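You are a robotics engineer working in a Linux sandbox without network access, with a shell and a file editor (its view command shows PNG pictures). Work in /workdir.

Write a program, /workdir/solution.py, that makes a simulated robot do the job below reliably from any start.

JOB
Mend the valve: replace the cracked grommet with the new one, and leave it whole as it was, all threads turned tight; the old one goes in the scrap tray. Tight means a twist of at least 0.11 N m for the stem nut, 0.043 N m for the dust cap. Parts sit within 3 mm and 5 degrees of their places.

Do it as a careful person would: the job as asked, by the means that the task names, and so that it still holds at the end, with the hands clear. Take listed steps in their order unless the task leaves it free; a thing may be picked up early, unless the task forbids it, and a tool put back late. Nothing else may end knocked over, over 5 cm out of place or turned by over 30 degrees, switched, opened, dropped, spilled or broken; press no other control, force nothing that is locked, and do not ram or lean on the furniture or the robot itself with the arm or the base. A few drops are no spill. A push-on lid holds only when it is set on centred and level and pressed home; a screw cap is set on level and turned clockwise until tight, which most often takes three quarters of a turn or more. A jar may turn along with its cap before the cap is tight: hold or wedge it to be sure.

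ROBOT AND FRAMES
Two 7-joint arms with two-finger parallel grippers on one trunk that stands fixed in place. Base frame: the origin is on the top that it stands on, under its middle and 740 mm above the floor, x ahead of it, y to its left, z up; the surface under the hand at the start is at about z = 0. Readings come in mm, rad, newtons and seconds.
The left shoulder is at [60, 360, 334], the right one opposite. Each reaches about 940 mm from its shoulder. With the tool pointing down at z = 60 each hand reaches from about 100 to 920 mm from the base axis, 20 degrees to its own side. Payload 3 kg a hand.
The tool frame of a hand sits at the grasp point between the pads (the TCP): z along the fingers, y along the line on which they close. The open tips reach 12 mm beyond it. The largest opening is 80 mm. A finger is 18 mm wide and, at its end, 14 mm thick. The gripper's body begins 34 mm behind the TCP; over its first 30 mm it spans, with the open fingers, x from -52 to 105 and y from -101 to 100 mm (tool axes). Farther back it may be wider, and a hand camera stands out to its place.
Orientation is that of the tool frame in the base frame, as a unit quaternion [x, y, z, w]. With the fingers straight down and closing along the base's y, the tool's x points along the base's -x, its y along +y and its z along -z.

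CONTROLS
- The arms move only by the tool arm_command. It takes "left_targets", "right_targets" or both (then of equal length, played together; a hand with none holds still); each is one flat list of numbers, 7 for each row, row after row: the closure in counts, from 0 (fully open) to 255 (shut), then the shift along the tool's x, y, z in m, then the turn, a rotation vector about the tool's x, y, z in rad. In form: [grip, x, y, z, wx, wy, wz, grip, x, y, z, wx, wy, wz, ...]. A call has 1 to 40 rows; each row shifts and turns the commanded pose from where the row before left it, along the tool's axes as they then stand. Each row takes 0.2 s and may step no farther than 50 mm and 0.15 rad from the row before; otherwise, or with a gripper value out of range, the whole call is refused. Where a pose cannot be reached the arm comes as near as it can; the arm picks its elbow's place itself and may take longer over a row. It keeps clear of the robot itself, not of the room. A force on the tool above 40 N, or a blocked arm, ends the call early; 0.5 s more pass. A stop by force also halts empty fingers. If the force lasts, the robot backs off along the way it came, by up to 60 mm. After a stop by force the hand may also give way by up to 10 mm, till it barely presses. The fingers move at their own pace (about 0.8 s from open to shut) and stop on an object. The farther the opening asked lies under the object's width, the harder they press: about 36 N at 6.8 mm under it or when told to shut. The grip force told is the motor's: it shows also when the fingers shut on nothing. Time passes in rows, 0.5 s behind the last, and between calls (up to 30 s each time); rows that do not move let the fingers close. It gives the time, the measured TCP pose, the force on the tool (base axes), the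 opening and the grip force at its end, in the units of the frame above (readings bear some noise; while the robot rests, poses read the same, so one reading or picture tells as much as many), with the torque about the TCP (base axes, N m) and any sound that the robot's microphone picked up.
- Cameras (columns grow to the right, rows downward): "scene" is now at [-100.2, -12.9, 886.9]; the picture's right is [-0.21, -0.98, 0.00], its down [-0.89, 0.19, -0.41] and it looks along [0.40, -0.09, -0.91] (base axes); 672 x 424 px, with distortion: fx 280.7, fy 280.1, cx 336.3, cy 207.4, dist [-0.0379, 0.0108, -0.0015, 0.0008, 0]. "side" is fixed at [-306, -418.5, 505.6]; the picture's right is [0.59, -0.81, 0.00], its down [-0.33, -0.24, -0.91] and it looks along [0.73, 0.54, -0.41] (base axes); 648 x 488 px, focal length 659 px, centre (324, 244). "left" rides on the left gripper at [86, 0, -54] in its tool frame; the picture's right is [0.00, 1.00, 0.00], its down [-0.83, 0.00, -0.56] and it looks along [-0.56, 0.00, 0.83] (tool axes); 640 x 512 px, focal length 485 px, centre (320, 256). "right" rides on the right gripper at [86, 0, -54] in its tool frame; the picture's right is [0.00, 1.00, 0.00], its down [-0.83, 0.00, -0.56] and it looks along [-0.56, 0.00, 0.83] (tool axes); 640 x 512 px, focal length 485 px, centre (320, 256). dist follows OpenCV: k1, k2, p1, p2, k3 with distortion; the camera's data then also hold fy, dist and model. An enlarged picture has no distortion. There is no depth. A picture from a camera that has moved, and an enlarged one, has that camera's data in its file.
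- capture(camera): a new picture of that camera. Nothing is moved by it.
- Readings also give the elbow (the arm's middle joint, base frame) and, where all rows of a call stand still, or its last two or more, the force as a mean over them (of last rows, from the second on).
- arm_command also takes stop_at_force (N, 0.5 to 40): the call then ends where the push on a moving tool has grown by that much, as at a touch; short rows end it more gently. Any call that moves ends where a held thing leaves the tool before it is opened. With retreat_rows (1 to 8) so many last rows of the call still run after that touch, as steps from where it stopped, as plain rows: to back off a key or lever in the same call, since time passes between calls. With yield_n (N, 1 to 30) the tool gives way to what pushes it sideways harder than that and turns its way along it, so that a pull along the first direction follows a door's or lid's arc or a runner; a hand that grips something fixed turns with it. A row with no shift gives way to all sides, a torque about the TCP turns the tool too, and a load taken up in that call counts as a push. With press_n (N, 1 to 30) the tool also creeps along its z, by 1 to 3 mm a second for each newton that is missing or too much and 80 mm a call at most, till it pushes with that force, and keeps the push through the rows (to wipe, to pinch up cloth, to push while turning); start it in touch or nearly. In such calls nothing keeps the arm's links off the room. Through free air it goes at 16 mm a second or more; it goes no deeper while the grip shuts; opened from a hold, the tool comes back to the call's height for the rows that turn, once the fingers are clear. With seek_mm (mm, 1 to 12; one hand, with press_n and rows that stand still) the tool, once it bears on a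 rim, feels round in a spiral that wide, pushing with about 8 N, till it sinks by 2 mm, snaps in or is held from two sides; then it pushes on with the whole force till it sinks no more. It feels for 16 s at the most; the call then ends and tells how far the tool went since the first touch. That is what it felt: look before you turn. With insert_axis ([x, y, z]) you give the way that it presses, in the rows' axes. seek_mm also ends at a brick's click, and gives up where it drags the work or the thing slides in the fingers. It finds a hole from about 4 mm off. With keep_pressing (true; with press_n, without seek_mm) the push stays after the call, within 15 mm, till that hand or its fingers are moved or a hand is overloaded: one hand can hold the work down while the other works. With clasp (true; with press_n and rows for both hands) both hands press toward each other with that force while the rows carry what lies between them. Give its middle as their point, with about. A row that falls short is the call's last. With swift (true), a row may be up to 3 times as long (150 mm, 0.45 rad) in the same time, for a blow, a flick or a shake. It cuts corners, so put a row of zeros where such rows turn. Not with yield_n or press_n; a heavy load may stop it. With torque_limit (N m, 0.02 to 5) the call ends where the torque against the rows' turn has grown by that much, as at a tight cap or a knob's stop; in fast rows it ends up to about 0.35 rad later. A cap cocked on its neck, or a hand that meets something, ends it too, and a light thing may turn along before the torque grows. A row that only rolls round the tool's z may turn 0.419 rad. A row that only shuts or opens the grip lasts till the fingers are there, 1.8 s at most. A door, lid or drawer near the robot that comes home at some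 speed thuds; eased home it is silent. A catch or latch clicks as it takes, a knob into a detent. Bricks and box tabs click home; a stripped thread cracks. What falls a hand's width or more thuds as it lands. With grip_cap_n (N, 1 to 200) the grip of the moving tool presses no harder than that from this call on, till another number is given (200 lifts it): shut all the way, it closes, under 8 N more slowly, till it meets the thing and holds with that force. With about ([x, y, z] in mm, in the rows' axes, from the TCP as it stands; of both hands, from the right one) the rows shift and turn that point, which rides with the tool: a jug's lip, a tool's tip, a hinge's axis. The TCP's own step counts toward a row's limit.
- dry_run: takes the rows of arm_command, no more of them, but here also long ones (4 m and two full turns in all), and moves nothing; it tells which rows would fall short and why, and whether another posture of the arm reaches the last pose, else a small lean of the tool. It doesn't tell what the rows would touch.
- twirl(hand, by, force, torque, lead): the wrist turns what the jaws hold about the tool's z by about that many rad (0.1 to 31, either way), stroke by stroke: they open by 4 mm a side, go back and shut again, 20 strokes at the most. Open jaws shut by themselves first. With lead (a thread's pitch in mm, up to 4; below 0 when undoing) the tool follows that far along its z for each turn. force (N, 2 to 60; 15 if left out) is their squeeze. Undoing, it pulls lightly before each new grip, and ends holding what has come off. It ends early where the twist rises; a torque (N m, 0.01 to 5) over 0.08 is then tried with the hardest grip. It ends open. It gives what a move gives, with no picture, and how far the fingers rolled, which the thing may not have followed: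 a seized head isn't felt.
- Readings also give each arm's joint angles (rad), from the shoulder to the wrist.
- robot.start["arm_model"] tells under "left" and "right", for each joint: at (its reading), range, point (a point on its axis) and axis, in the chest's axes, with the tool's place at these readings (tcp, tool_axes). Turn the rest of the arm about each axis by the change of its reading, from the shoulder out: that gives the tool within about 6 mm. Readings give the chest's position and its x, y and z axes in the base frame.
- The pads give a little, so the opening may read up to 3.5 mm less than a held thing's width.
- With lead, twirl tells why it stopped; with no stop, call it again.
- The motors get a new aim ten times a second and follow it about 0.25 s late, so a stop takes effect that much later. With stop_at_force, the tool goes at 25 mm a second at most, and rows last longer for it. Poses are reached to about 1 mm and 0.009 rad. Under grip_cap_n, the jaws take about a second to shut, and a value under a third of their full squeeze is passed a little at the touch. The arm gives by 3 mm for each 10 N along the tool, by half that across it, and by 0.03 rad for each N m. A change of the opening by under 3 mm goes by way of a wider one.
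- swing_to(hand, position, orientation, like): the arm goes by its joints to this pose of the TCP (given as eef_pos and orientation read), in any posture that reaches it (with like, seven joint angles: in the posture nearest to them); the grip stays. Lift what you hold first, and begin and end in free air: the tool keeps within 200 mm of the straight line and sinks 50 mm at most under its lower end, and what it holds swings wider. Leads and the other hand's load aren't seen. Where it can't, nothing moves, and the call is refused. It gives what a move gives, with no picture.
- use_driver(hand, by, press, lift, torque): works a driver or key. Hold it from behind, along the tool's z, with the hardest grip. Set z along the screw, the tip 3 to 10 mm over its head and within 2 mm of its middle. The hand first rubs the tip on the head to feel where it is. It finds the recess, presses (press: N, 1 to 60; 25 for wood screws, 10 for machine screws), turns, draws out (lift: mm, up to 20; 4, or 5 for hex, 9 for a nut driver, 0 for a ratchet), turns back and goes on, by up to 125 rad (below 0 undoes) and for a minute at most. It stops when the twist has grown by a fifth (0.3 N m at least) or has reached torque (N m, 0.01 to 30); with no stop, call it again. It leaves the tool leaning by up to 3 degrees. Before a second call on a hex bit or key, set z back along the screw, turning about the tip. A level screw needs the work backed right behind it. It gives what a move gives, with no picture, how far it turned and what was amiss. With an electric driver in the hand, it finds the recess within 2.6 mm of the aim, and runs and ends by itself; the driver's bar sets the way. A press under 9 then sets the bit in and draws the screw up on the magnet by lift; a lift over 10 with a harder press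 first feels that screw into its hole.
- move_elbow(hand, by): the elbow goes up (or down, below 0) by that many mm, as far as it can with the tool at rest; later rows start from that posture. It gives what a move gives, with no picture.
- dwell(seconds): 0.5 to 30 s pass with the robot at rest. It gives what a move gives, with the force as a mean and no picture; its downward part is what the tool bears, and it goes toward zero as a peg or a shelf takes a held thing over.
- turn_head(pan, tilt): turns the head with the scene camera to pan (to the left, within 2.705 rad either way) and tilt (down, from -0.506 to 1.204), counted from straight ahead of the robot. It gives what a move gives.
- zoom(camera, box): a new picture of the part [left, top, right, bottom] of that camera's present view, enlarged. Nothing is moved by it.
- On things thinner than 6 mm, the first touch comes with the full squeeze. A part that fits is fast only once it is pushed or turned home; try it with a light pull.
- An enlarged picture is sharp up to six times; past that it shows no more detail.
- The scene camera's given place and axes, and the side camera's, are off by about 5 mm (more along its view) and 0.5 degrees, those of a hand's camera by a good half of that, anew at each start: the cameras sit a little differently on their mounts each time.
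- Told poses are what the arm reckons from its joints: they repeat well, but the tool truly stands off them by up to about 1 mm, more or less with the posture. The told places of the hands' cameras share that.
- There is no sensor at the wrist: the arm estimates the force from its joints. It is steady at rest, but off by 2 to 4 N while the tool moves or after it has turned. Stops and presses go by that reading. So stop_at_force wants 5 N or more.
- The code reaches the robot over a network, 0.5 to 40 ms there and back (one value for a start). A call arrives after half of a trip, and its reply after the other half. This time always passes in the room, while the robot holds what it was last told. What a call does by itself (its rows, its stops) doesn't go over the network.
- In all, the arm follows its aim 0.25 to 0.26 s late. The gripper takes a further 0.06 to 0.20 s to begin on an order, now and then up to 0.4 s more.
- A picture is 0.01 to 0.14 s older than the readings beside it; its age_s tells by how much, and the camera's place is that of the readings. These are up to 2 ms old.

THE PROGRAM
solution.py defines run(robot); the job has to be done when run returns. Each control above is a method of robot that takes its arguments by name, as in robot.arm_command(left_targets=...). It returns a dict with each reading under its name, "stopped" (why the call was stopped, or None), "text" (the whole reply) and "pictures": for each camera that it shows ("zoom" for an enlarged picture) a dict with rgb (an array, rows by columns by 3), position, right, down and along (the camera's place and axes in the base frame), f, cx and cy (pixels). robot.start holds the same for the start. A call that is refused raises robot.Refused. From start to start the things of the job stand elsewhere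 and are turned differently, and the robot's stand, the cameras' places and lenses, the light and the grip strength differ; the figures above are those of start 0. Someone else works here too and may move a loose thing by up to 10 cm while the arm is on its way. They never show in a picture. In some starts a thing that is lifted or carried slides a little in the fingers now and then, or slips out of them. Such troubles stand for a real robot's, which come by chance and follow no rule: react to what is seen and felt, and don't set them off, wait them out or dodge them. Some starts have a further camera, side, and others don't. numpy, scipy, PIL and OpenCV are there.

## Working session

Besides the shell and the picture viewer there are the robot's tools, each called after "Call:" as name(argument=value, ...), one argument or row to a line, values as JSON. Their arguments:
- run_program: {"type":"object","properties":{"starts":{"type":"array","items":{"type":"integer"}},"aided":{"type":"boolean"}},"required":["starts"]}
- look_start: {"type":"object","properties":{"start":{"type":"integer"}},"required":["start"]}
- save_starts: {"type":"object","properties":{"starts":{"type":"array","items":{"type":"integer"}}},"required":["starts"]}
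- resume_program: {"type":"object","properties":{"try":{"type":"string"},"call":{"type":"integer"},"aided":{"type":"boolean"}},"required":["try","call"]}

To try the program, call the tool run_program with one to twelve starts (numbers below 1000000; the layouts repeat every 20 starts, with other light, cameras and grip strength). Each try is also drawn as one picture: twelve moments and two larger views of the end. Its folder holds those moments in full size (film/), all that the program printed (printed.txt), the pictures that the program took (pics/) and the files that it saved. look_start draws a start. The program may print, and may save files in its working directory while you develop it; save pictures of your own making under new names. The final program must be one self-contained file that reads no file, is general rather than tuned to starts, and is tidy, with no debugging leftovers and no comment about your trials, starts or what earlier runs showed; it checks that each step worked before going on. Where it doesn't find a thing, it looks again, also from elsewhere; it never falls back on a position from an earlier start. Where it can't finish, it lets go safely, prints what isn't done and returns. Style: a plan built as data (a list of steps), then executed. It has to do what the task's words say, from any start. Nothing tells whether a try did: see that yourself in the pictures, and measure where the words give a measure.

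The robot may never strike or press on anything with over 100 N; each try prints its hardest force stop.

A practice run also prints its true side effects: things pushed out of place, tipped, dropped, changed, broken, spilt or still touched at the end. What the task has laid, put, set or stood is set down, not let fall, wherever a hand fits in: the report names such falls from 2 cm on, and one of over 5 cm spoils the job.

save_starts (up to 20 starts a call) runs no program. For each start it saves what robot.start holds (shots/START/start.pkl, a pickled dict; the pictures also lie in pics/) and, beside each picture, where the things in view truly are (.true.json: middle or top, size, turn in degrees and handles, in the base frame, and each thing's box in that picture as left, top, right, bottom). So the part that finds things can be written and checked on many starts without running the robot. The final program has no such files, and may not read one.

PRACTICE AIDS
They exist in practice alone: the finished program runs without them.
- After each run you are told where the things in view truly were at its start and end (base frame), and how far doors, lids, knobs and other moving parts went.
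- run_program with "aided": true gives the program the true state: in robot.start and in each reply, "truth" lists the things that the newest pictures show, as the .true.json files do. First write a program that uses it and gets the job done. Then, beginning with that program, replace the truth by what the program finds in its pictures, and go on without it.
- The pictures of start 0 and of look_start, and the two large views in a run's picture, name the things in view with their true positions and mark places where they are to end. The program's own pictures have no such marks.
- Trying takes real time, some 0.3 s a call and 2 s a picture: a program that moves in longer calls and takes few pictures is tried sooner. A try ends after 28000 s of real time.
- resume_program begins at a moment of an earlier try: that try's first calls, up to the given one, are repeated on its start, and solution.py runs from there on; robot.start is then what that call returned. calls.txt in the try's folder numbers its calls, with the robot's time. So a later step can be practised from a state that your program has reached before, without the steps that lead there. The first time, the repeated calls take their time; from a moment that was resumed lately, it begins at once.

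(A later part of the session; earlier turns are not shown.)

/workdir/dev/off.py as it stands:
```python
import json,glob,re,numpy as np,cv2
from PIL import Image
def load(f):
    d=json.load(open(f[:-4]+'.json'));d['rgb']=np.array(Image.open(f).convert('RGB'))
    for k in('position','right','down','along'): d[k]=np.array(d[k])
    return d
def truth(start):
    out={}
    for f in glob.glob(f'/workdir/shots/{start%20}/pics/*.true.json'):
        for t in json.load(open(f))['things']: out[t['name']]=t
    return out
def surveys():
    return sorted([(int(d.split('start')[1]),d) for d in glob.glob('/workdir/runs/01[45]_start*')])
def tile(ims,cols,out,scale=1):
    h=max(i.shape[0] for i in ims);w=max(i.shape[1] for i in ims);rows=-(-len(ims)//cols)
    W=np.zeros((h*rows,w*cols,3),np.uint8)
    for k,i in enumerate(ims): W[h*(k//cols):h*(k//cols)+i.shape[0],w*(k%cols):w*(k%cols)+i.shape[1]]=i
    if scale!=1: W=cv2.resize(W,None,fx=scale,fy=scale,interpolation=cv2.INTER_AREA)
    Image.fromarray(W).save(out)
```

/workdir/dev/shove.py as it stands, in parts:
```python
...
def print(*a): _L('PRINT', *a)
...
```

```bash
cd /workdir && cat src/d_job.py
```

```text
# ---------------------------------------------------------------- the job

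class Job:
    CARRY, SPIN, WRENCH = 15, 12, 30    # the squeezes for carrying, for running a thread down and for a firm twist
    SLACK = 10                          # the open jaws stand this much wider than the part
    LEANS = (-20, 42)                   # how far the hand can lean about its y with the finger tips on the table

    def __init__(self, robot):
        self.robot = robot
        self.head = Camera(robot, "scene")
        self.arms = [Arm(robot, side) for side in ("right", "left")]
        self.arm, self.idle = self.arms
        self.valve = self.vise = self.block = self.tray = self.bench = self.overview = None
        self.sector = self.swing = None  # the yaws that the hand can take on the stem, and the length of a stroke
        self.on_stem = {OLD, WASHER, NUT, CAP}
        self.home = {}                  # for each seat: how high the hand's camera saw its part at first
        self.loose = {}                 # where each part that lies about was last seen
        self.held = None

    # ---- room for the hand

    def tops(self, but=None):
        length, width = np.array(TRAY_SIZE) / 2 - 2
        rim = [(length * u, width * v, TRAY_RIM - TRAY_FLOOR)
               for a in np.linspace(-1, 1, 25) for b in (-1, 1) for u, v in ((a, b), (b, a))]
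        stem = [ring(5, STEM_TOP, 8)] + [ring(part.width / 2 + 1, part.seat + part.height, 8) for part in self.on_stem - {but}]
        parts = [pose.middle + ring(9, depth(part, pose.axes), 8) for part, pose in self.loose.items() if part != but]
        others = self.bench.tops
        for pose in self.loose.values():
            others = others[apart(others, pose.middle) > 18]
        return np.concatenate([self.vise, at_height(self.valve, 0) + np.concatenate(stem),
                               self.tray.middle + np.array(rim) @ self.tray.axes.T, others, *parts])

    def roomiest(self, part, *choices, enough=12, floor=0):
        """A stance in reach, from the first choice that has one: its first with enough room, or else its roomiest."""
        arm, tops = self.arm, self.tops(but=part)
        tops = tops[tops[:, 2] > floor + 3]
        for stances in choices:
            tight = []
            for stance in stances:
                way_down = [stance.raised(by) for by in range(0, 30, 6 if stance.lean.any() else 30)]
                way_down += [stance.raised(30).toward(arm.over(stance), share) for share in (0, 0.15, 0.5, 1)]
                room = min(clearance(tops, each, part.width + self.SLACK) for each in way_down)
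                if room >= enough and arm.reaches(stance):
                    return stance
                if 2 < room < enough:
                    tight.append((room, stance))
            for _, stance in sorted(tight, key=lambda each: -round(each[0]))[:60]:
                if arm.reaches(stance):
                    return stance
        raise Trouble(f"there is no room for the hand at the {part.name}")

    def untwist(self):
        """Undo the twist that gathers in the upper arm, if the hand is empty and well clear of the robot."""
        arm = self.arm
        if abs(arm.joints[2]) > 0.4 and not self.held and apart([Z, self.idle.shoulder], arm.point).min() > 210:
            arm.lift(180)
            arm.swivel(arm.joints[2])

    def go_over(self, point, yaw, z=TRAVEL):
        """Take the hand over a point, by a way that is high enough to pass all that is tall."""
        arm, point = self.arm, at_height(point, z)
        self.idle.make_way(point)
        if apart(point, arm.point) > 25 or abs(yaw - arm.yaw) > 10:
            for level in (max(z, TRAVEL, arm.point[2]), 200, 300):
                start, goal = Stance(at_height(arm.point, level), arm.yaw), Stance(at_height(point, level), yaw)
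                if all(clearance(self.bench.tall, start.toward(goal, share), 30) > 10 for share in np.linspace(0, 1, 20)):
                    break
            arm.lift(level)
            self.untwist()
            arm.move(arm.at(goal.point, yaw))
            self.untwist()
        if np.linalg.norm(point - arm.point) > 2 or abs(yaw - arm.yaw) > 1:
            arm.settle(arm.at(point, yaw), within=2)

    def go_to_see(self, part, place, z=TRAVEL, shun=()):
        """Take the hand to where its camera shows a place, turned well away from the yaws to shun."""
        arm = self.arm
        yaws = sorted(arm.yaws(place), key=lambda yaw: -min([85] + [abs(yaw - side) for side in shun]))
        stances = (arm.at(at_height(place + Stance(place, yaw).axes @ [back - place[2] / 4, aside, 0], z), yaw)
                   for yaw, (back, aside) in product(yaws, ((25, 0), (60, 0), (-25, 0), (25, 50), (25, -50))))
        stance = self.roomiest(part, stances)
        self.go_over(stance.point, stance.yaw, z)

    def go_to_bare_spot(self, part, near, z, lean=None):
        """Go over a roomy spot of the table and see that it is still bare; gives the stance down there."""
        def stances(spot):
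            # A hand that closes toward the shoulder is free to lean both ways.
            choice = (None, 30) if lean is None else (heading(spot - arm.shoulder) + 90, 180)
            return (Stance(at_height(spot, z), yaw).leaning(lean or 0) for yaw in arm.yaws(spot, *choice))

        arm, spots = self.arm, self.bench.free
        spots = spots[np.argsort(apart(spots, near) + self.bench.cramped)][::7]
        taken = [pose.middle for other, pose in self.loose.items() if other != part]
        for _ in range(4):
            good = (spot for spot in spots if arm.ease(spot) > 30 and all(apart(spot, other) > 55 for other in taken))
            stance = self.roomiest(part, chain.from_iterable(map(stances, islice(good, 300))))
            self.go_over(stance.point, stance.yaw)
            view = arm.camera.capture()
            if all(view.sample(view.bare, at_height(stance.point, 0) + ring(radius, 0)).all() for radius in (5, 15, 25)):
                return stance
            taken.append(stance.point)
        raise Trouble(f"there is no bare spot for the {part.name}")

    # ---- looking

    def map_bench(self, view):
        self.overview, self.vise = view, find_vise(view, self.valve)
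        self.bench = Bench(view, self.valve, self.block, self.arms)

    def look_round(self):
        """Look at the whole bench again; gives, for each small change since the first look, where it may lie."""
        self.arm.rest()
        view = self.head.zoom(Z, 0.48)
        self.tray, self.block = find_tray(view) or self.tray, find_block(view)
        self.bench = Bench(view, self.valve, self.block, self.arms)
        ratio = np.log((cv2.blur(view.rgb, (3, 3)) + 20.0) / (cv2.blur(self.overview.rgb, (3, 3)) + 20.0))
        changed = np.abs(ratio - np.median(ratio, (0, 1))).max(2) > 0.15
        patches = blobs(cv2.morphologyEx(changed.astype(np.uint8), cv2.MORPH_CLOSE, disc(5)), 15)
        return [[view.ground(patch.mean(0), z) for z in (6, 18, JAW_TOP + 6)] for patch in patches if len(patch) < 900]

    def calibrate(self, part, pose):
        """Look at a part from several sides: that tells how the hand's camera sits and where the part is."""
        arm, sightings, middle = self.arm, [], pose.middle
        arm.camera.mount = np.zeros(6)
        sector = arm.sector(at_height(middle, 135))
        across = Stance(middle, sector.mean()).axes[:, 1]
        for z, swing, aside in ((200, 0, 0), (135, -90, 0), (135, 0, 30), (135, 0, -30), (135, 90, 0)):
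            stance = arm.at(at_height(middle + aside * across, z), np.clip(sector.mean() + swing, *sector))
            if not arm.reaches(stance):
                continue
            self.go_over(stance.point, stance.yaw, z)
            view = arm.camera.look(middle, 40 if sightings else 70)
            seen = recognise(view, part, [Pose(middle, pose.axes)], 10 if sightings else 50, (X, Y, Z))
            if seen is None:
                raise Trouble(f"the hand's camera does not show the {part.name}")
            sightings.append((view.picture, (seen.middle - view.eye) @ view.axes))
            middle = view.ground(view.project(seen.middle), middle[2])

        def misfit(unknown):
            errors = [unknown[2:5] / 3, unknown[5:] / 0.3]
            for picture, seen in sightings:
                view = View(picture, unknown[2:])
                local = (at_height(unknown, middle[2]) - view.eye) @ view.axes
                errors += [(local[:2] * seen[2] / local[2] - seen[:2]) / 0.15, (local[2:] - seen[2:]) / 1.5]
            return np.concatenate(errors)

        fit = least_squares(misfit, np.append(middle[:2], np.zeros(6)))
        if np.abs(fit.fun).max() > 6:
            raise Trouble(f"the views of the {part.name} do not agree")
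        arm.camera.mount = fit.x[2:]
        return at_height(fit.x, middle[2])

    def see_on_stem(self, part, highest=4):
        """The part's pose on the stem, or None. It is sought up to highest over where its thread takes.

        Heights count from the first look, at which the part still sat home.
        """
        floors = np.arange(part.seat - 2, min(part.seat + part.thread + highest, STEM_TOP))
        guesses = [standing(part, self.valve, floor, spin) for floor, spin in product(floors, spins(part))]
        for aside in (0, -0.5, 0.5):
            self.go_over(self.valve, self.sector.mean() + aside * self.swing)
            view = self.arm.camera.look(at_height(self.valve, part.seat + 12))
            pose = recognise(view, part, guesses, 0.8, (Z, self.arm.axes[:, 1]), least=0.25 if part.pitch else 0.13)
            if pose:
                ray = pose.middle - view.eye
                seen = view.eye + ray * apart(self.valve, view.eye) / apart(pose.middle, view.eye)
                floor = part.seat + seen[2] - self.home.setdefault(part.seat, seen[2])
                return standing(part, self.valve, floor, pose.spin)
        return None

    def gap(self, part):
        """How far a part on the stem stands over its seat."""
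        pose = self.see_on_stem(part)
        if pose is None:
            raise Trouble(f"the {part.name} is not in its place")
        return floor_under(part, pose) - part.seat

    def see_in_hand(self, part):
        """The pose of the held part, which may have slid since it was gripped."""
        arm = self.arm
        middle = arm.point + arm.axes[:, 2] * (part.hold - part.height / 2 + 1)
        view = arm.camera.look(middle, 30)
        for tips, least in (((0,), 0.3), ((0, -12, 12, -24, 24), 0.2)):
            guesses = [Pose(middle + slid * arm.axes[:, 2], arm.axes @ turn(Y, 180 + tip) @ turn(Z, spin))
                       for slid, tip, spin in product((-1, 3, 7), tips, spins(part)[::3])]
            pose = recognise(view, part, guesses, 4, (X, Y, Z), (arm.axes[:, 1],), least)
            if pose and self.holds(part):
                # Only its size tells how far off it is; that is weighed against its being gripped mid-pad.
                ray = pose.middle - view.eye
                pose.middle -= 0.6 * ray * ((pose.middle - middle) @ arm.axes[:, 0]) / (ray @ arm.axes[:, 0])
                return pose
        raise Trouble(f"the {part.name} does not sit right between the fingers")

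    def see_loose(self, part, reach):
        """Look for the part within reach of where it was last seen, and note its pose."""
        last = self.loose[part]
        guesses = [Pose(last.middle, turn(Z, wrap(spin, 60)) @ last.axes) for spin in spins(part)]
        pose = recognise(self.arm.camera.look(last.middle, reach + 32), part, guesses, reach, least=0.33)
        if pose is None:
            raise Trouble(f"the {part.name} is not where it was")
        self.loose[part] = pose
        return pose

    def see_tray(self):
        """Go over the tray until all of it is in view."""
        for z in (170, 170, 220):
            self.go_to_see(OLD, self.tray.middle, z, shun=[self.arm.yaw] if z > 200 else [])
            tray = find_tray(self.arm.camera.capture())
            self.tray = tray or self.tray
            if tray and tray.score > 0.92:
                return
        raise Trouble("the scrap tray is not where it was")

    def identify(self, part, spots):
        """Look for a part round some neighbouring spots, however it lies, till it has been seen from two sides."""
        sides, views, sightings = [], [], []
        while len(sightings) < 2:
            place = np.mean(spots, 0)
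            if len(sides) > len(sightings) + 1 or self.bench.is_built_on(place):
                raise Trouble(f"the {part.name} is not to be seen there")
            self.go_to_see(part, place, shun=sides)
            sides.append(self.arm.yaw)
            view = self.arm.camera.look(place, 50 + apart(spots, place).max())
            guesses = [Pose(spot, axes) for spot in spots for axes in level_ways(part) + leaning_ways(part)]
            pose = recognise(view, part, guesses, 28, turns=(X, Y), least=0.27)
            if pose:
                views, sightings, spots = views + [view], sightings + [pose], [pose.middle]
        pose = triangulate(views, part, sightings)
        if pose is None:
            raise Trouble(f"what lies there is not the {part.name}")
        self.loose[part] = pose

    def search(self, part):
        """Find a part that is not where it should be: on the stem, where the bench has changed, then all over it."""
        last = self.loose.pop(part).middle if part in self.loose else self.arm.point
        known = [self.valve] + [pose.middle for pose in self.loose.values()]
        changes = sorted(self.look_round(), key=lambda ray: (apart(known, ray[0]).min() < 20, apart(ray[0], last)))
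        self.on_stem.discard(part)
        if self.see_on_stem(part, STEM_TOP):
            self.on_stem.add(part)
            return
        foot = at_height(self.valve, 0)
        peg = [[at_height(self.block, PEG_SHOULDER + 4)]] if part == NEW and self.block is not None else []
        vise = [[foot + STEM_TOP * Z], *([foot + spot] for spot in ring(25, JAW_TOP + 5, 4))]
        table = [ring(35, 6, 4) @ turn(Z, 45) + [x, y, 0] for x in range(50, 500, 100) for y in range(-350, 400, 100)]
        for spots in peg + changes[:8] + vise + sorted(table, key=lambda spots: apart(spots, last).mean()):
            with suppress(Trouble):
                return self.identify(part, spots)
        raise Trouble(f"the {part.name} is nowhere to be seen")

    # ---- handling

    def holds(self, part):
        return self.arm.opening == 0 and part.width - 3.5 < self.arm.width < part.width + 3

    def check_hold(self, part):
        if not self.holds(part):
            raise Trouble(f"the {part.name} is not between the fingers")

    def close_on(self, part, stance, squeeze, floor=-np.inf):
        """Come down round the part and grip it; a flat one with the finger tips down at the floor."""
        arm = self.arm
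        arm.opening = part.width + self.SLACK
        air = stance.point[2] - floor - tip_depth(stance)
< truncated lines 266-299 >
...raised(height - stance.point[2]))
        self.see_loose(part, 8)

    def grasp(self, part):
        """A stance that grips a loose part: as central and upright as can be, or so as to tip it up the farthest."""
        pose = self.loose[part]
        floor = floor_under(part, pose)
        if 8 < pose.tilt < 172:
            yaws = self.arm.yaws(pose.middle, heading(pose.axes[:, 2]), 180)
        else:
            yaws = self.arm.yaws(pose.middle, *((pose.spin, 60) if part.has_flats else ()))
        choices = defaultdict(list)
        upright = [(0, aside) for aside in (0, 3, -3, 6, -6)]
        leaning = [(lean, -lean / 10) for lean in (10, -10, 25, *self.LEANS)]
        for (lean, aside), yaw in product(upright + leaning, yaws):
            stance = Stance(pose.middle, yaw).leaning(lean)
            z = floor + (part.hold if lean == 0 and pose.tilt < 45 else tip_depth(stance) - 0.5)
            stance.point = at_height(pose.middle - stance.axes @ [aside, 0, 9], z)
            tipping = np.linalg.norm(self.righted(pose, stance).lean - stance.lean)
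            choices[round((-tipping if pose.tilt > 45 else abs(lean)) + 3 * abs(aside))].append(stance)
        return self.roomiest(part, *map(choices.get, sorted(choices)), enough=5 if floor > 2 else 12, floor=floor)

    def righted(self, pose, stance):
        """The stance, leaning so that the part gripped in it is as nearly upright as can be."""
        across, axis = stance.axes[:, 1], pose.axes[:, 2]
        lacking = np.degrees(np.arctan2(np.cross(axis, Z) @ across, axis[2]))
        return stance.leaning(np.clip(stance.lean @ across + lacking, *self.LEANS))

    def seize(self, part):
        """Grip a loose part as it lies and lift it a little; gives the stance of the grip."""
        arm = self.arm
        arm.opening = part.width + self.SLACK
        stance = self.grasp(part)
        self.go_over(stance.point, stance.yaw)
        rough = self.see_loose(part, 30)
        stance = self.grasp(part)
        self.go_over(stance.point, stance.yaw)
        arm.move(stance.raised(30), step=30)
        pose = self.see_loose(part, 6)
        stance.point += pose.middle - rough.middle
        self.close_on(part, stance, self.CARRY, floor_under(part, pose))
        self.held = part
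        arm.move(arm.stance.raised(30), step=7)
        return stance

    def stand_in_the_open(self, part, grip):
        """Set a seized part down on open table, tipped toward upright so that it falls onto its next side."""
        arm, bench, pose = self.arm, self.bench, self.loose[part]
        stance = self.righted(pose, grip)
        tipping = stance.axes @ grip.axes.T
        hanging = tipping @ (pose.middle - grip.point)
        z = max(tip_depth(stance), depth(part, tipping @ pose.axes) - hanging[2])
        openness = np.minimum(bench.room, 75) - np.abs(arm.ease(bench.free) - 130) / 5 - bench.cramped / 5
        goal = self.go_to_bare_spot(part, bench.free[openness.argmax()], z, stance.lean @ stance.axes[:, 1])
        arm.move(goal.raised(25))
        place = goal.point + turn(Z, goal.yaw - grip.yaw) @ hanging
        self.loose[part] = standing(part, place, 0)
        self.lower(part, goal)
        self.identify(part, [self.loose[part].middle])

    def pick_up(self, part):
        """Take a loose part, upright and in the middle of the pads."""
        for _ in range(5):
            grip, pose = self.seize(part), self.loose[part]
            if pose.tilt < 5 and not grip.lean.any() and apart(grip.point, pose.middle) < 2:
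                del self.loose[part]
                return
            self.stand_in_the_open(part, grip)
        raise Trouble(f"the {part.name} does not stand up")

    def yaw_on_stem(self, part, point, sense, spin=None):
        """The yaw to hold a part at on the stem; for a threaded one, where a stroke in that sense begins."""
        if not part.pitch:
            return self.roomiest(part, (Stance(point, yaw) for yaw in self.arm.yaws(point)
                                        if self.sector[0] <= yaw <= self.sector[1]), enough=0).yaw
        yaw = self.sector.mean() - sense * self.swing / 2
        if spin is not None and part.has_flats:
            yaw += wrap(spin - yaw, 60)
            yaw += 60 * np.sign(np.clip(yaw, *self.sector) - yaw)
        return yaw

    def grip_on_stem(self, part, sense, squeeze):
        arm, pose = self.arm, self.see_on_stem(part, STEM_TOP)
        if pose is None:
            raise Trouble(f"the {part.name} is not on the stem")
        point = at_height(self.valve, floor_under(part, pose) + part.hold)
        yaw = self.yaw_on_stem(part, point, sense, pose.spin)
        arm.opening = part.width + self.SLACK
        arm.send(arm.roll(yaw - arm.yaw))
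        self.close_on(part, Stance(point, yaw), squeeze)

    def stroke(self, sense):
        """How far the wrist turns in its next stroke; sense 1 undoes."""
        return np.clip(self.arm.yaw + sense * self.swing, *self.sector) - self.arm.yaw

    def regrip(self, part, sense, rise):
        """After a stroke: follow the thread, open, swing back and shut again."""
        arm = self.arm
        arm.send(arm.rise(rise) + arm.jaws(part.width + self.SLACK) + arm.roll(-sense * self.swing) + arm.jaws(0))
        self.check_hold(part)

    def screw(self, part, turns):
        """Turn the gripped part clockwise."""
        left = 360 * turns
        while left > 10:
            stroke = min(-self.stroke(-1), left)
            self.arm.send(self.arm.roll(-stroke))
            left -= stroke
            if left > 10:
                self.regrip(part, -1, -part.pitch * stroke / 360)

    def draw_off(self, part):
        """Take a part off the stem. A threaded one is undone till it follows a light pull."""
        arm = self.arm
        self.grip_on_stem(part, 1, self.WRENCH if part.pitch else self.CARRY)
        if part.pitch:
            for _ in range(int((part.thread / part.pitch + 2) * 360 / self.swing)):
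                level, stroke = arm.point[2], self.stroke(1)
                arm.send(arm.roll(stroke) + arm.rise(3))
                if arm.point[2] > level + 1.7:
                    break
                self.regrip(part, 1, part.pitch * stroke / 360 - 3)
            else:
                raise Trouble(f"the {part.name} does not come undone")
        arm.move(Stance(at_height(self.valve, STEM_TOP + part.hold + 6), arm.yaw), step=5)
        self.check_hold(part)
        self.held = part
        self.on_stem.remove(part)

    def in_tray(self, part):
        inside = np.abs((self.loose[part].middle - self.tray.middle) @ self.tray.axes)[:2] if part in self.loose else np.inf
        return np.all(inside < np.array(TRAY_SIZE) / 2 - 6)

    # ---- the actions of the plan

    def survey(self, _):
        """Find the valve, the block and the tray, and choose the arm that reaches them best."""
        for arm in self.arms:
            arm.rest()
        self.head.mount = np.zeros(6)
        for pan, tilt in ((0.1, 1.2), (0.1, 1.05), (-0.4, 1.15), (0.6, 1.15)):
            self.robot.turn_head(pan=pan, tilt=tilt)
            view = self.head.zoom(Z, 0.48)
            self.valve, self.block, self.tray = find_valve(view), find_block(view), find_tray(view)
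            if not any(thing is None for thing in (self.valve, self.block, self.tray)):
                self.idle, self.arm = sorted(self.arms, key=lambda arm: min(
                    arm.ease(self.valve) - 25, arm.ease(self.block), arm.ease(self.tray.middle) + 60))
                self.idle.make_way(self.valve)
                return self.map_bench(self.head.zoom(Z, 0.48))
        raise Trouble("the valve, the new grommet or the scrap tray is not to be seen")

    def sight_valve(self, _):
        """Fix the stem's axis with the hand's camera, and set what the head camera saw right by it."""
        shift = self.calibrate(CAP, standing(CAP, self.valve, CAP.seat)) - self.valve
        self.valve, self.block, self.tray.middle = self.valve + shift, self.block + shift, self.tray.middle + shift
        self.head.mount[:3] = shift @ self.overview.axes
        self.map_bench(self.head.view(self.overview.picture))
        self.loose[NEW] = standing(NEW, self.block, PEG_SHOULDER)
        self.sector = self.arm.sector(*(at_height(self.valve, part.seat + part.hold) for part in (CAP, OLD)))
        self.swing = min(180, np.ptp(self.sector) // 60 * 60)

    def take(self, part):
        """Get the part into the hand, from wherever it is."""
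        if part in self.on_stem:
            self.draw_off(part)
        else:
            self.pick_up(part)

    def park(self, part):
        """Stand the held part on the table near the valve."""
        self.set_down(part, self.go_to_bare_spot(part, self.valve, part.hold), 0)

    def scrap(self, part):
        """Lay the held part in the scrap tray."""
        arm = self.arm
        self.see_tray()
        spots = [self.tray.middle + self.tray.axes @ [u, v, part.hold + 1] for u in (0, -15, 15, -30, 30) for v in (0, -18, 18)]
        spots.sort(key=lambda spot: -min(arm.ease(spot), 0))
        along = heading(self.tray.axes[:, 0])
        stances = (arm.at(spot, yaw) for spot in spots for yaw in arm.yaws(spot, along))
        self.set_down(part, self.roomiest(part, stances, enough=9), TRAY_FLOOR)

    def slip_on(self, part):
        """Slide the held part down the stem, till it sits or its thread has taken."""
        arm = self.arm
        yaw = self.yaw_on_stem(part, at_height(self.valve, part.seat + part.hold), -1)
        self.go_over(self.valve, yaw)
        pose = self.see_in_hand(part)
        if pose.tilt > 5:
            raise Trouble(f"the {part.name} is askew in the fingers")
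        underside = pose.middle - pose.axes[:, 2] * part.height / 2
        home = Stance(at_height(self.valve, part.seat + part.thread) + arm.point - underside, yaw)
        entry = STEM_TOP - part.seat - part.thread
        arm.settle(home.raised(entry + 4), step=6)
        for height, step, forces in ((entry - 4, 1, (6, 6)), (2.5, 2, (8, 10, 10, 10))):
            # Rubbing on the stem also stops the arm; only a stop that comes again and again is a jam.
            if all(arm.feel(home.raised(height), step, force) for force in forces):
                raise Trouble(f"the {part.name} does not slide down the stem")
        arm.feel(home.raised(-3))
        self.check_hold(part)
        self.held = None
        self.on_stem.add(part)
        if part.pitch:
            self.screw(part, 1)
        self.let_go(part)
        if self.gap(part) > part.thread + 2:
            raise Trouble(f"the {part.name} sits too high")

    def run_down(self, part):
        """Spin the part down its thread, to just short of its seat."""
        for _ in range(4):
            turns = (self.gap(part) - 0.5) / part.pitch
            if turns < 0.5:
                return
            self.grip_on_stem(part, -1, self.SPIN)
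            self.screw(part, turns - 0.2)
            self.let_go(part)
        raise Trouble(f"the {part.name} does not run down its thread")

    def tighten(self, part):
        """Turn on till the part stands and its faces force the jaws apart.

        Against the wrench's squeeze that takes about twice the twist that counts as tight. The jaws
        open before they ride over a corner, behind which they would turn the part back.
        """
        arm = self.arm
        self.grip_on_stem(part, -1, self.WRENCH)
        for _ in range(int(1080 / self.swing)):
            closest, left = arm.width, -self.stroke(-1)
            while left > 0:
                step = min(9 if arm.width < closest + 0.15 else 4, left)
                arm.send(arm.roll(-step))
                closest, left = min(closest, arm.width), left - step
                if arm.width > closest + part.spread:
                    self.let_go(part)
                    if self.gap(part) > 1.5:
                        raise Trouble(f"the {part.name} jams over its seat")
                    return
            self.regrip(part, -1, -part.pitch * self.swing / 360)
        raise Trouble(f"the {part.name} does not get tight")

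    def check_scrap(self, part):
        """See that the part still lies in the tray, and lay it back if not."""
        self.see_tray()
        self.go_to_see(part, self.loose[part].middle)
        self.see_loose(part, 30)
        if not self.in_tray(part):
            self.take(part)
            self.scrap(part)

    def withdraw(self, _):
        self.arm.rest()

    # ---- after trouble

    def empty_hand(self):
        """Lift the hand clear, and stand what it still holds on the table."""
        arm, part = self.arm, self.held
        if part and self.holds(part):
            arm.move(arm.stance.raised(max(0, TRAVEL - arm.point[2])), step=8)
        if part and self.holds(part):
            self.look_round()
            stance = self.go_to_bare_spot(part, self.valve, part.hold)
            self.loose[part] = standing(part, stance.point, 0)
            arm.move(stance.raised(25))
            self.lower(part, stance, unsure=12)
        self.held = None
        arm.send(arm.jaws(max(arm.opening, arm.width + self.SLACK)))
        arm.lift()

    def regroup(self, part):
        """Find out anew where the part is, before a step is tried again."""
        self.empty_hand()
        if part:
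            self.search(part)


@dataclass(frozen=True)
class Step:
    words: str
    part: Part
    actions: tuple


PLAN = [
    Step("find the valve, the new grommet and the tray", None, (Job.survey, Job.sight_valve)),
    Step("take the dust cap off", CAP, (Job.take, Job.park)),
    Step("take the stem nut off", NUT, (Job.take, Job.park)),
    Step("take the seat washer off", WASHER, (Job.take, Job.park)),
    Step("lay the cracked grommet in the scrap tray", OLD, (Job.take, Job.scrap)),
    Step("fit the new grommet", NEW, (Job.take, Job.slip_on)),
    Step("fit the seat washer", WASHER, (Job.take, Job.slip_on)),
    Step("screw the stem nut tight", NUT, (Job.take, Job.slip_on, Job.run_down, Job.tighten)),
    Step("screw the dust cap tight", CAP, (Job.take, Job.slip_on, Job.run_down, Job.tighten)),
    Step("see that the cracked grommet is in the tray", OLD, (Job.check_scrap,)),
    Step("take the hand clear", None, (Job.withdraw,)),
]
ATTEMPTS = 6


def carry_out(job, step):
    for attempt in range(ATTEMPTS):
        try:
            if attempt:
                job.regroup(step.part)
            for action in step.actions:
                action(job, step.part)
            return True
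        except Exception as trouble:
            print(f"{step.words}: {trouble}")
    return False


def run(robot):
    job = Job(robot)
    for number, step in enumerate(PLAN):
        if not carry_out(job, step):
            carry_out(job, Step("let go", None, (Job.regroup, Job.withdraw)))
            print("Not done:", "; ".join(left.words for left in PLAN[number:-1]))
            return
    print("The valve is mended.")
```

View /workdir/pics/b.png

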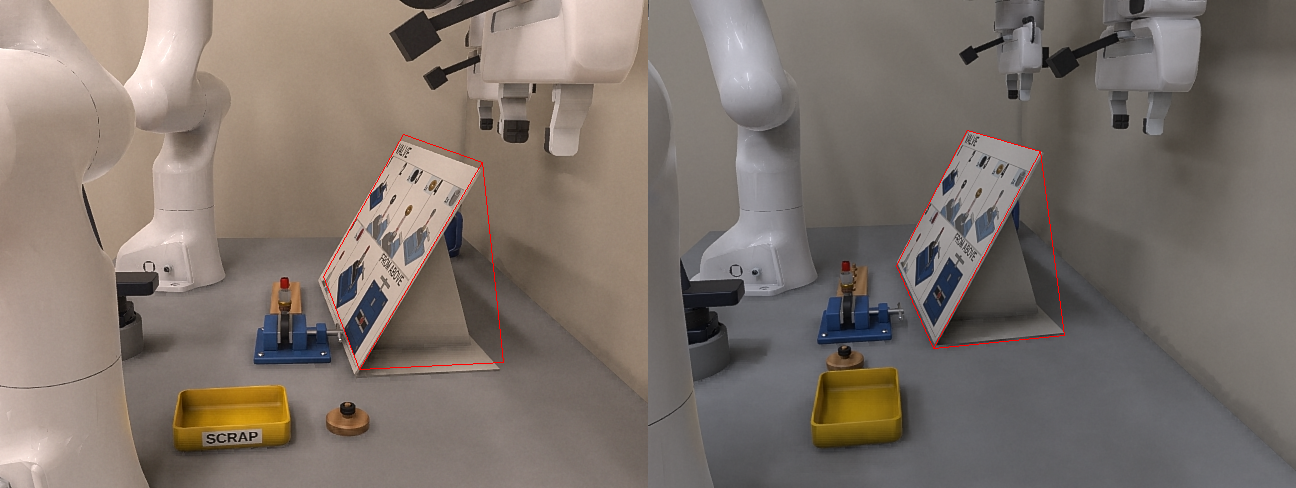

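```bash
cd /workdir && sed -n 258,305p src/d_job.py; echo ------; awk '/^class Bench/,/^def tip_depth/' runs/031_start42/solution.py; echo -----; awk '/^class Bench/,/^def /' /tmp/src_028/c_arm.py
```

```text
        if not self.holds(part):
            raise Trouble(f"the {part.name} is not between the fingers")

    def close_on(self, part, stance, squeeze, floor=-np.inf):
        """Come down round the part and grip it; a flat one with the finger tips down at the floor."""
        arm = self.arm
        arm.opening = part.width + self.SLACK
        air = stance.point[2] - floor - tip_depth(stance)
        arm.move(stance.raised(15), step=20)
        if arm.feel(stance.raised(3 - min(air, 0)), step=4, force=12):
            raise Trouble(f"something is in the fingers' way at the {part.name}")
        if air > 2.5:
            arm.settle(stance, step=1)
        else:
            arm.feel(stance.raised(-2 if air < 0 else 0))
        arm.grip(squeeze)
        self.check_hold(part)

    def let_go(self, part):
        self.arm.send(self.arm.jaws(part.width + self.SLACK))
        self.held = None
        self.arm.move(self.arm.stance.raised(25), step=12)

    def lower(self, part, stance, unsure=4):
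        """Lower the held part till it or a finger touches, and let go."""
        arm = self.arm
        arm.move(stance.raised(unsure), step=6)
        arm.feel(stance.raised(-4))
        self.check_hold(part)
        arm.send(arm.rise(1))
        self.let_go(part)

    def set_down(self, part, stance, floor):
        """Stand the held part on the floor under this stance, and see that it stands there."""
        arm = self.arm
        self.go_over(stance.point, stance.yaw)
        arm.move(stance.raised(25), step=25)
        pose = self.see_in_hand(part)
        hanging = pose.middle - arm.point
        self.loose[part] = standing(part, stance.point + hanging, floor)
        height = floor + max(depth(part, pose.axes) - hanging[2], tip_depth(stance))
        self.lower(part, stance.raised(height - stance.point[2]))
        self.see_loose(part, 8)

    def grasp(self, part):
        """A stance that grips a loose part: as central and upright as can be, or so as to tip it up the farthest."""
        pose = self.loose[part]
        floor = floor_under(part, pose)
------
class Bench:
    """How high things stand on the table and where it is free, as far as the head camera shows it."""
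    STEP = 5

    def __init__(self, view, valve, block, arms):
        xs, ys = np.arange(-40, 620, self.STEP), np.arange(-480, 540, self.STEP)
        grid = np.stack([*np.meshgrid(xs, ys, indexing="ij"), np.zeros((len(xs), len(ys)))], -1)

        def near(mask, distance):
            return cv2.dilate(mask.astype(np.uint8), disc(2 * distance // self.STEP + 1)) > 0

        def large(mask):
            return near(~near(~mask, 15), 15)

        def shows(colour, z):
            return view.sample(view.colours[colour], grid + z * Z)

        robot = np.any([apart(grid, 0 * Z) < 110] + [apart(grid, arm.shoulder) < 225 for arm in arms], 0)
        bare = view.sample(view.bare, grid)
        vise = near(shows("blue", 0), 35) & (apart(grid, valve) < 85) & ~near(shows("yellow", 0), 5)
        other = large(~(bare | robot | vise | near(shows("wood", 0) | shows("yellow", 0), 15)))
        # What is not known is taken to rise like the leaflet, steeply from its near foot.
        ramp = np.zeros(bare.shape)
        for k in range(len(xs)):
            ramp[k] = ~bare[k] * (ramp[k - 1] + 1.8 * self.STEP * other[k])
        boards = large(~near(~near(shows("wood", BOARD), 15), 10))
        on_block = np.zeros_like(bare) if block is None else apart(grid, block) < 40
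        tall = cv2.dilate(np.minimum(ramp, 280) * other, disc(3))
        grid[..., 2] = np.maximum(tall, np.select([boards & on_block, boards], [BOARD, PEG_TOP]))
        self.tops, self.tall = grid[grid[..., 2] > 0], grid[tall > 0]
        free = ~near(~bare, 35) & ~robot & (grid[..., 0] > 110)
        self.free = grid[free]
        self.room = self.STEP * cv2.distanceTransform(free.astype(np.uint8), cv2.DIST_L2, 3)[free]
        self.cramped = (near(tall > 60, 120) * 60 + near(robot, 50) * 60)[free]

    def is_built_on(self, point):
        return np.any((apart(self.tall, point) < self.STEP) & (self.tall[:, 2] > 40))


def tip_depth(stance):
-----
class Bench:
    """How high things stand on the table and where it is free, as far as the head camera shows it."""
    STEP = 5

    def __init__(self, view, valve, block, arms):
        xs, ys = np.arange(-40, 620, self.STEP), np.arange(-480, 540, self.STEP)
        grid = np.stack([*np.meshgrid(xs, ys, indexing="ij"), np.zeros((len(xs), len(ys)))], -1)

        def near(mask, distance):
            return cv2.dilate(mask.astype(np.uint8), disc(2 * distance // self.STEP + 1)) > 0

        def shows(colour, z):
            return view.sample(view.colours[colour], grid + z * Z)

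        robot = np.any([apart(grid, 0 * Z) < 110] + [apart(grid, arm.shoulder) < 225 for arm in arms], 0)
        bare = view.sample(view.bare, grid)
        large = near(~near(bare, 15), 15)
        vise = near(shows("blue", 0), 35) & (apart(grid, valve) < 85) & ~near(shows("yellow", 0), 5)
        other = large & ~(robot | vise | near(shows("wood", 0) | shows("yellow", 0), 15))
        # What is not known is taken to rise like the leaflet, steeply from its near foot.
        ramp = np.zeros(bare.shape)
        for k in range(len(xs)):
            ramp[k] = ~bare[k] * (ramp[k - 1] + 1.8 * self.STEP * other[k])
        boards = near(shows("wood", BOARD), 5) & large
        on_block = np.zeros_like(bare) if block is None else apart(grid, block) < 40
        tall = cv2.dilate(np.minimum(ramp, 280) * other, disc(3))
        grid[..., 2] = np.maximum(tall, np.select([boards & on_block, boards], [BOARD, PEG_TOP]))
        self.tops, self.tall = grid[grid[..., 2] > 0], grid[tall > 0]
        free = ~near(~bare, 35) & ~robot & (grid[..., 0] > 110)
        self.free = grid[free]
        self.cramped = (near(tall > 60, 120) * 60 + near(robot, 50) * 60)[free]


def tip_depth(stance):
```

```bash
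cd /workdir && ls dev; cat dev/t5.py dev/t12.py dev/t13.py; ls -t dev | head -3; cat build.sh; cat dev/hooks.py
```

```text
drop.py
e1.py
e10.py
e11.py
e2.py
e3.py
e4.py
e5.py
e6.py
e7.py
e8.py
e9.py
hooks.py
lib0.py
off.py
shove.py
t1.py
t10.py
t11.py
t12.py
t13.py
t2.py
t3.py
t4.py
t5.py
t6.py
t7.py
t9.py
tight.py
x1.py
x2.py
import sys;sys.path.insert(0,'dev')
from off import *
exec(open('final.py').read())
ims=[]
for a in sys.argv[1:]:
    d=a.split('/pics')[0]
    f=sorted(glob.glob(d+'/pics/*zoom.png'))[1]
    v=View(load(f));V=find_valve(v)
    if a!=d: v=View(load(a))
    G=find_block(v);B=Bench(v,V,G,[type("A",(),dict(shoulder=np.array([60,y,334]))) for y in (360,-360)]);print(d,V,G,find_tray(v).score)
    m=v.rgb.copy()
    for p in B.free: cv2.circle(m,tuple(int(x) for x in v.project(p)),0,(0,255,0))
    for p in B.tops: cv2.circle(m,tuple(int(x) for x in v.project(p*[1,1,0])),1,[int(x) for x in cv2.applyColorMap(np.uint8([[min(255,p[2]*2)]]),cv2.COLORMAP_JET)[0,0,::-1]])
    ims.append(m)
tile(ims,min(len(ims),3),'pics/a.png',1 if len(ims)<3 else .9)
import sys,pickle;sys.path.insert(0,'dev')
from off import *
exec(open('final.py').read())
np.set_printoptions(precision=0,suppress=True)
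def make(d,last=-1):
    heads=[f for f in sorted(glob.glob(d+'/pics/*zoom.png'),key=lambda f:int(f.split('/')[-1].split('_')[0])) if json.load(open(f[:-4]+'.json'))['position'][2]>700]
    log=open(d+'/log.txt').read();m=re.search(r'CAL (\w+) \[([^\]]*)\]',log);V=np.array(m[2].split(),float)
    R=type('R',(),dict(start=pickle.load(open('shots/0/start.pkl','rb')),dry_run=lambda s,**k:{'text':''}))();R.start.setdefault('stopped',None)
    j=Job(R)
    if m[1]=='left': j.arm,j.idle=j.idle,j.arm
    v=View(load(heads[1]));j.head.mount[:3]=(V-find_valve(v))@v.axes;j.valve=V
    v=j.head.view(load(heads[last]));j.block,j.tray=find_block(v),find_tray(v);j.map_bench(v);j.on_stem={OLD}
    return j,v
if __name__=='__main__':
  ims=[]
  for a in sys.argv[1:]:
    d,x,y=a.split(',');j,v=make(d);P=np.array([float(x),float(y),0]);j.loose[WASHER]=standing(WASHER,P,0)
    s=2;xs=np.arange(-130,130,1/s);G=np.stack([*np.meshgrid(-xs,-xs,indexing='ij'),np.zeros((len(xs),)*2)],-1)+P;q=v.project(G).astype('f4');m=cv2.remap(v.rgb,q[...,0],q[...,1],1)
    T=j.tops(WASHER)
    for p in T[apart(T,P)<190]: cv2.circle(m,tuple(int(u) for u in ((130-(p-P)[:2])*s)[::-1]),1,[int(x) for x in cv2.applyColorMap(np.uint8([[min(255,p[2]*2)]]),cv2.COLORMAP_JET)[0,0,::-1]],-1)
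    ims.append(m)
    try: g=j.grasp(WASHER);print(d,g.point,round(g.yaw),round(g.lean@g.axes[:,1]),round(clearance(T,g,29)))
    except Trouble as t: print(d,t)
  tile(ims,3,'pics/a.png')
import sys;sys.path.insert(0,'dev')
from t12 import *
boxes=lambda half:[((-9, half), (9, half + 15), TIP), ((-10, half), (10, half + 19), 2), ((-11, half), (11, half + 25), -9),((-25, 0), (25, 103), -34), ((-54, 0), (112, 20), -43), ((-48, 0), (48, 103), -95), ((-80, 0), (80, 80), -130)]
for a in sys.argv[1:]:
    d,x,y=a.split(',');j,v=make(d);P=np.array([float(x),float(y),13]);j.loose[WASHER]=standing(WASHER,P,0);T=j.tops(WASHER);print(d)
    for lean in (0,-20,25,42):
        R=[]
        for yaw in range(-180,180,5):
            st=Stance(P,yaw).leaning(lean);st.point=at_height(P-st.axes@[-lean/10,0,9],14)
            L=(T-st.point)@st.axes;F=np.stack([L[:,0],abs(L[:,1])],1)
            c=[np.hypot(apart(F,np.clip(F,lo,hi)),np.maximum(L[:,2]-e,0)).min() for lo,hi,e in boxes(14.5)]
            w=[clearance(T,st.raised(30).toward(j.arm.over(st),s),29) for s in(0,.15,.5,1)]
            R.append((min(c)+sum(np.minimum(c,10))/100,yaw,np.array(c),np.array(w)))
        print('  ',lean,*max(R,key=lambda r:r[0])[1:])
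t13.py
t5.py
t12.py
#!/bin/bash
cd /workdir; cat src/[a-z]_*.py > final.py; if [ "$1" = final ]; then cp final.py solution.py; else cat final.py dev/hooks.py $@ > solution.py; fi; python3 -c "import ast;ast.parse(open('solution.py').read())"; wc -l final.py


# ======================= development hooks (not part of the final program)
import builtins as _b, functools as _ft, json as _json, traceback as _tb
np.set_printoptions(precision=2, suppress=True, linewidth=250)
_log = open('log.txt', 'w'); _S = {'truth': {}, 'n': 0, 'depth': 0, 'call': 0}
def _L(*a): _b.print('  ' * _S['depth'] + ' '.join(str(x) for x in a), file=_log, flush=True)
def print(*a): _L('PRINT', *a); _b.print(*[str(x)[:150] for x in a])
def _fmt(x):
    if isinstance(x, Part): return x.name
    if isinstance(x, Pose): return f'<{x.middle} tilt {x.tilt:.1f} spin {x.spin:.0f} s {x.score:.2f}>'
    if isinstance(x, Stance): return f'[{x.point} yaw {x.yaw:.0f} lean {np.round(x.lean)}]'
    if isinstance(x, float): return f'{x:.2f}'
    if isinstance(x, tuple): return '(' + ' '.join(_fmt(y) for y in x) + ')'
    if isinstance(x, (np.ndarray, int, str, bool, np.bool_)) or x is None: return str(x)[:80]
    return type(x).__name__
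class _Spy:
    def __init__(s, r): s.r = r; s.start = r.start; s.Refused = r.Refused
    def __getattr__(s, name):
        def call(**kw):
            rep = getattr(s.r, name)(**kw); _S['call'] += 1
            for t in rep.get('truth', []) or []:
                key = (*[int(x) for x in t.get('centre', t.get('top'))], int(t.get('yaw', 0)), t.get('tilt'))
                if _S['truth'].get(t['name']) != key: _S.setdefault('new', {})[t['name']] = key
                _S['truth'][t['name']] = key
            if name == 'swing_to': _L('SWING', np.array(rep[kw['hand'] + '_joint angles']) - kw['like'], np.array(rep[kw['hand'] + '_eef_pos']) - kw['position'], rep['stopped'])
            if name == 'dry_run' and 'short' in rep['text']: _L('DRY', rep['text'].split('(',1)[-1][:70])
            if name == 'arm_command':
                side = 'left' if 'left_targets' in kw else 'right'
                R = Rotation.from_quat(rep[side + '_orientation']).as_matrix()
                e = Rotation.from_matrix(R @ np.diag([-1., 1, -1])).as_euler('ZYX', degrees=True)
                extra = [l for l in rep['text'].split('\n') if not l.startswith(('left', 'right', 'chest', 'head', 'time', 'stops so far', 'stopped in'))]
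                _L(f"#{_S['call']} {side[0]} t{rep['time']:.0f} n{len(kw[side + '_targets']) // 7}", np.array(rep[side + '_eef_pos']), np.round(e, 1), 'w', rep[side + '_width'], 'ff', rep[side + '_finger_force'],
                   'F', np.round(rep[side + '_wrist_force']).astype(int), 'T', rep[side + '_torque'][2], 'q3 %.1f q4 %.2f' % tuple(rep[side + '_joint angles'][2:4]), 'STOP ' + rep['stopped'][:110] if rep['stopped'] else '', extra or '', _S.pop('new', ''))
                _S['q'] = rep[side + '_joint angles']
            return rep
        return call
def _wrap(fn):
    @_ft.wraps(fn)
    def w(self, *a, **k):
        _S['job'] = self; _L('>', fn.__name__, *[_fmt(x) for x in a]); _S['depth'] += 1
        try: r = fn(self, *a, **k)
        except Trouble as t: _L('!!', t); raise
        finally: _S['depth'] -= 1
        if r is not None: _L('<', fn.__name__, _fmt(r))
        if fn.__name__ == 'see_in_hand' and isinstance(r, Pose): _L('INHAND', a[0].name, (r.middle - self.arm.point) @ self.arm.axes - [0, 0, a[0].hold - a[0].height / 2], f'tilt {r.tilt:.1f} s {r.score:.2f}', 'true', (lambda t: t and ((np.array(t[:3]) - self.arm.point) @ self.arm.axes - [0, 0, a[0].hold - a[0].height / 2], t[4]))(_S['truth'].get(a[0].name)))
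        if fn.__name__ == 'sight_valve': _L('CAL', self.arm.side, self.valve, self.arm.camera.mount)
        return r
    return w
_map = {}
for _n, _f in list(vars(Job).items()):
    if callable(_f) and _n not in ('__init__', 'holds', 'tops', 'regrip', 'grasps', 'righted', 'map_bench', 'yaw_on_stem', 'stroke', 'comes_loose', 'check_hold', 'in_tray', 'within_reach', 'parking', 'go_over', 'untwist', 'roomiest'): _map[_f] = _wrap(_f); setattr(Job, _n, _map[_f])
PLAN = [Step(s.words, s.part, tuple(_map[a] for a in s.actions)) for s in PLAN]
_rec = recognise
def recognise(view, part, guesses, *a, **k):
    r = _rec(view, part, guesses, *a, **k)
    im = (255 * (view.rgb / 255.) ** .7).astype('u1')
    p = r or guesses[0]
    for q in outline(view, part, p): cv2.polylines(im, [np.int32(q * 16)], True, (0, 255, 0) if r else (255, 0, 255), 1, cv2.LINE_AA, 4)
    h = int(max(40, min(200, (18 if r else 30) * view.scale(p.middle))))
    im = cv2.resize(cv2.getRectSubPix(im, (2 * h, 2 * h), tuple(float(x) for x in view.project(p.middle))), (240, 240), interpolation=cv2.INTER_AREA)
    cv2.putText(im, f"{_S['call']} {part.name[-6:]} {p.score:.2f}", (3, 14), 0, 0.5, (255, 255, 0), 1)
    _S['n'] += 1; cv2.imwrite(f"fit_{_S['n']:03d}.jpg", im[..., ::-1])
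    if _S.get('job'): _a = _S['job'].arm; import pickle; pickle.dump(dict(picture={k: v for k, v in view.picture.items() if k != 'rgb'}, jpg=cv2.imencode('.jpg', view.rgb, [1, 97])[1], mount=_a.camera.mount, point=_a.point, axes=_a.axes, width=_a.width, opening=_a.opening, part=part.name, truth=_S['truth'].get(part.name), valve=_S['job'].valve), open(f"fit_{_S['n']:03d}.pkl", 'wb'))
    _L('REC', _S['call'], part.name, _fmt(r), 'true', _S['truth'].get(part.name))
    return r
_run = run
def run(robot):
    try:
        _run(_Spy(robot))
    except Exception: _L(_tb.format_exc()); _b.print(_tb.format_exc()[-400:])
```

```bash
cd /workdir && cat dev/off.py | head -40; python3 - <<'E'
import json,glob
for s in range(20):
    T={}
    for f in glob.glob(f'shots/{s}/pics/*.true.json'):
        d=json.load(open(f))
        for t in (d if isinstance(d,list) else d.get('things',d)):
            T[t['name']]=t
    if s==0: print(list(T))
    def g(k):
        for n,t in T.items():
            if k in n: return [round(x) for x in t.get('centre',t.get('top'))[:2]]+[round(t.get('yaw',0))]
    print(s,'cap',g('dust cap')[:2],'leaf',g('leaflet'),'torch',g('torch'),'oil',g('oil'),'tray',g('tray')[:2],'new',g('new grommet')[:2])
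E
ls runs | tail -60 | tr '\n' ' '
```

```text
import json,glob,re,numpy as np,cv2
from PIL import Image
def load(f):
    d=json.load(open(f[:-4]+'.json'));d['rgb']=np.array(Image.open(f).convert('RGB'))
    for k in('position','right','down','along'): d[k]=np.array(d[k])
    return d
def truth(start):
    out={}
    for f in glob.glob(f'/workdir/shots/{start%20}/pics/*.true.json'):
        for t in json.load(open(f))['things']: out[t['name']]=t
    return out
def surveys():
    return sorted([(int(d.split('start')[1]),d) for d in glob.glob('/workdir/runs/01[45]_start*')])
def tile(ims,cols,out,scale=1):
    h=max(i.shape[0] for i in ims);w=max(i.shape[1] for i in ims);rows=-(-len(ims)//cols)
    W=np.zeros((h*rows,w*cols,3),np.uint8)
    for k,i in enumerate(ims): W[h*(k//cols):h*(k//cols)+i.shape[0],w*(k%cols):w*(k%cols)+i.shape[1]]=i
    if scale!=1: W=cv2.resize(W,None,fx=scale,fy=scale,interpolation=cv2.INTER_AREA)
    Image.fromarray(W).save(out)
['new grommet', 'seat washer', 'stem nut', 'dust cap', 'cracked grommet', 'scrap', 'leaflet', 'peg stand']
019_start4 019_start5 019_start6 019_start8 019_start9 020_start17 021_start17 022_start14 022_start17 022_start4 022_start6 023_start0 024_start10 024_start11 024_start2 024_start3 024_start5 024_start6 024_start8 024_start9 025_start9 026_start12 026_start13 026_start15 026_start16 026_start18 026_start19 026_start37 026_start9 027_start20 027_start21 027_start22 027_start26 027_start27 027_start37 028_start100 028_start101 028_start102 028_start103 028_start104 028_start105 028_start106 028_start107 028_start110 028_start117 030_start106 030_start20 030_start21 030_start22 030_start26 030_start27 030_start37 031_start42 031_start43 031_start45 031_start46 031_start47 031_start49 031_start54 031_start57 Traceback (most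 recent call last):
  File "<stdin>", line 12, in <module>
TypeError: 'NoneType' object is not subscriptable
```

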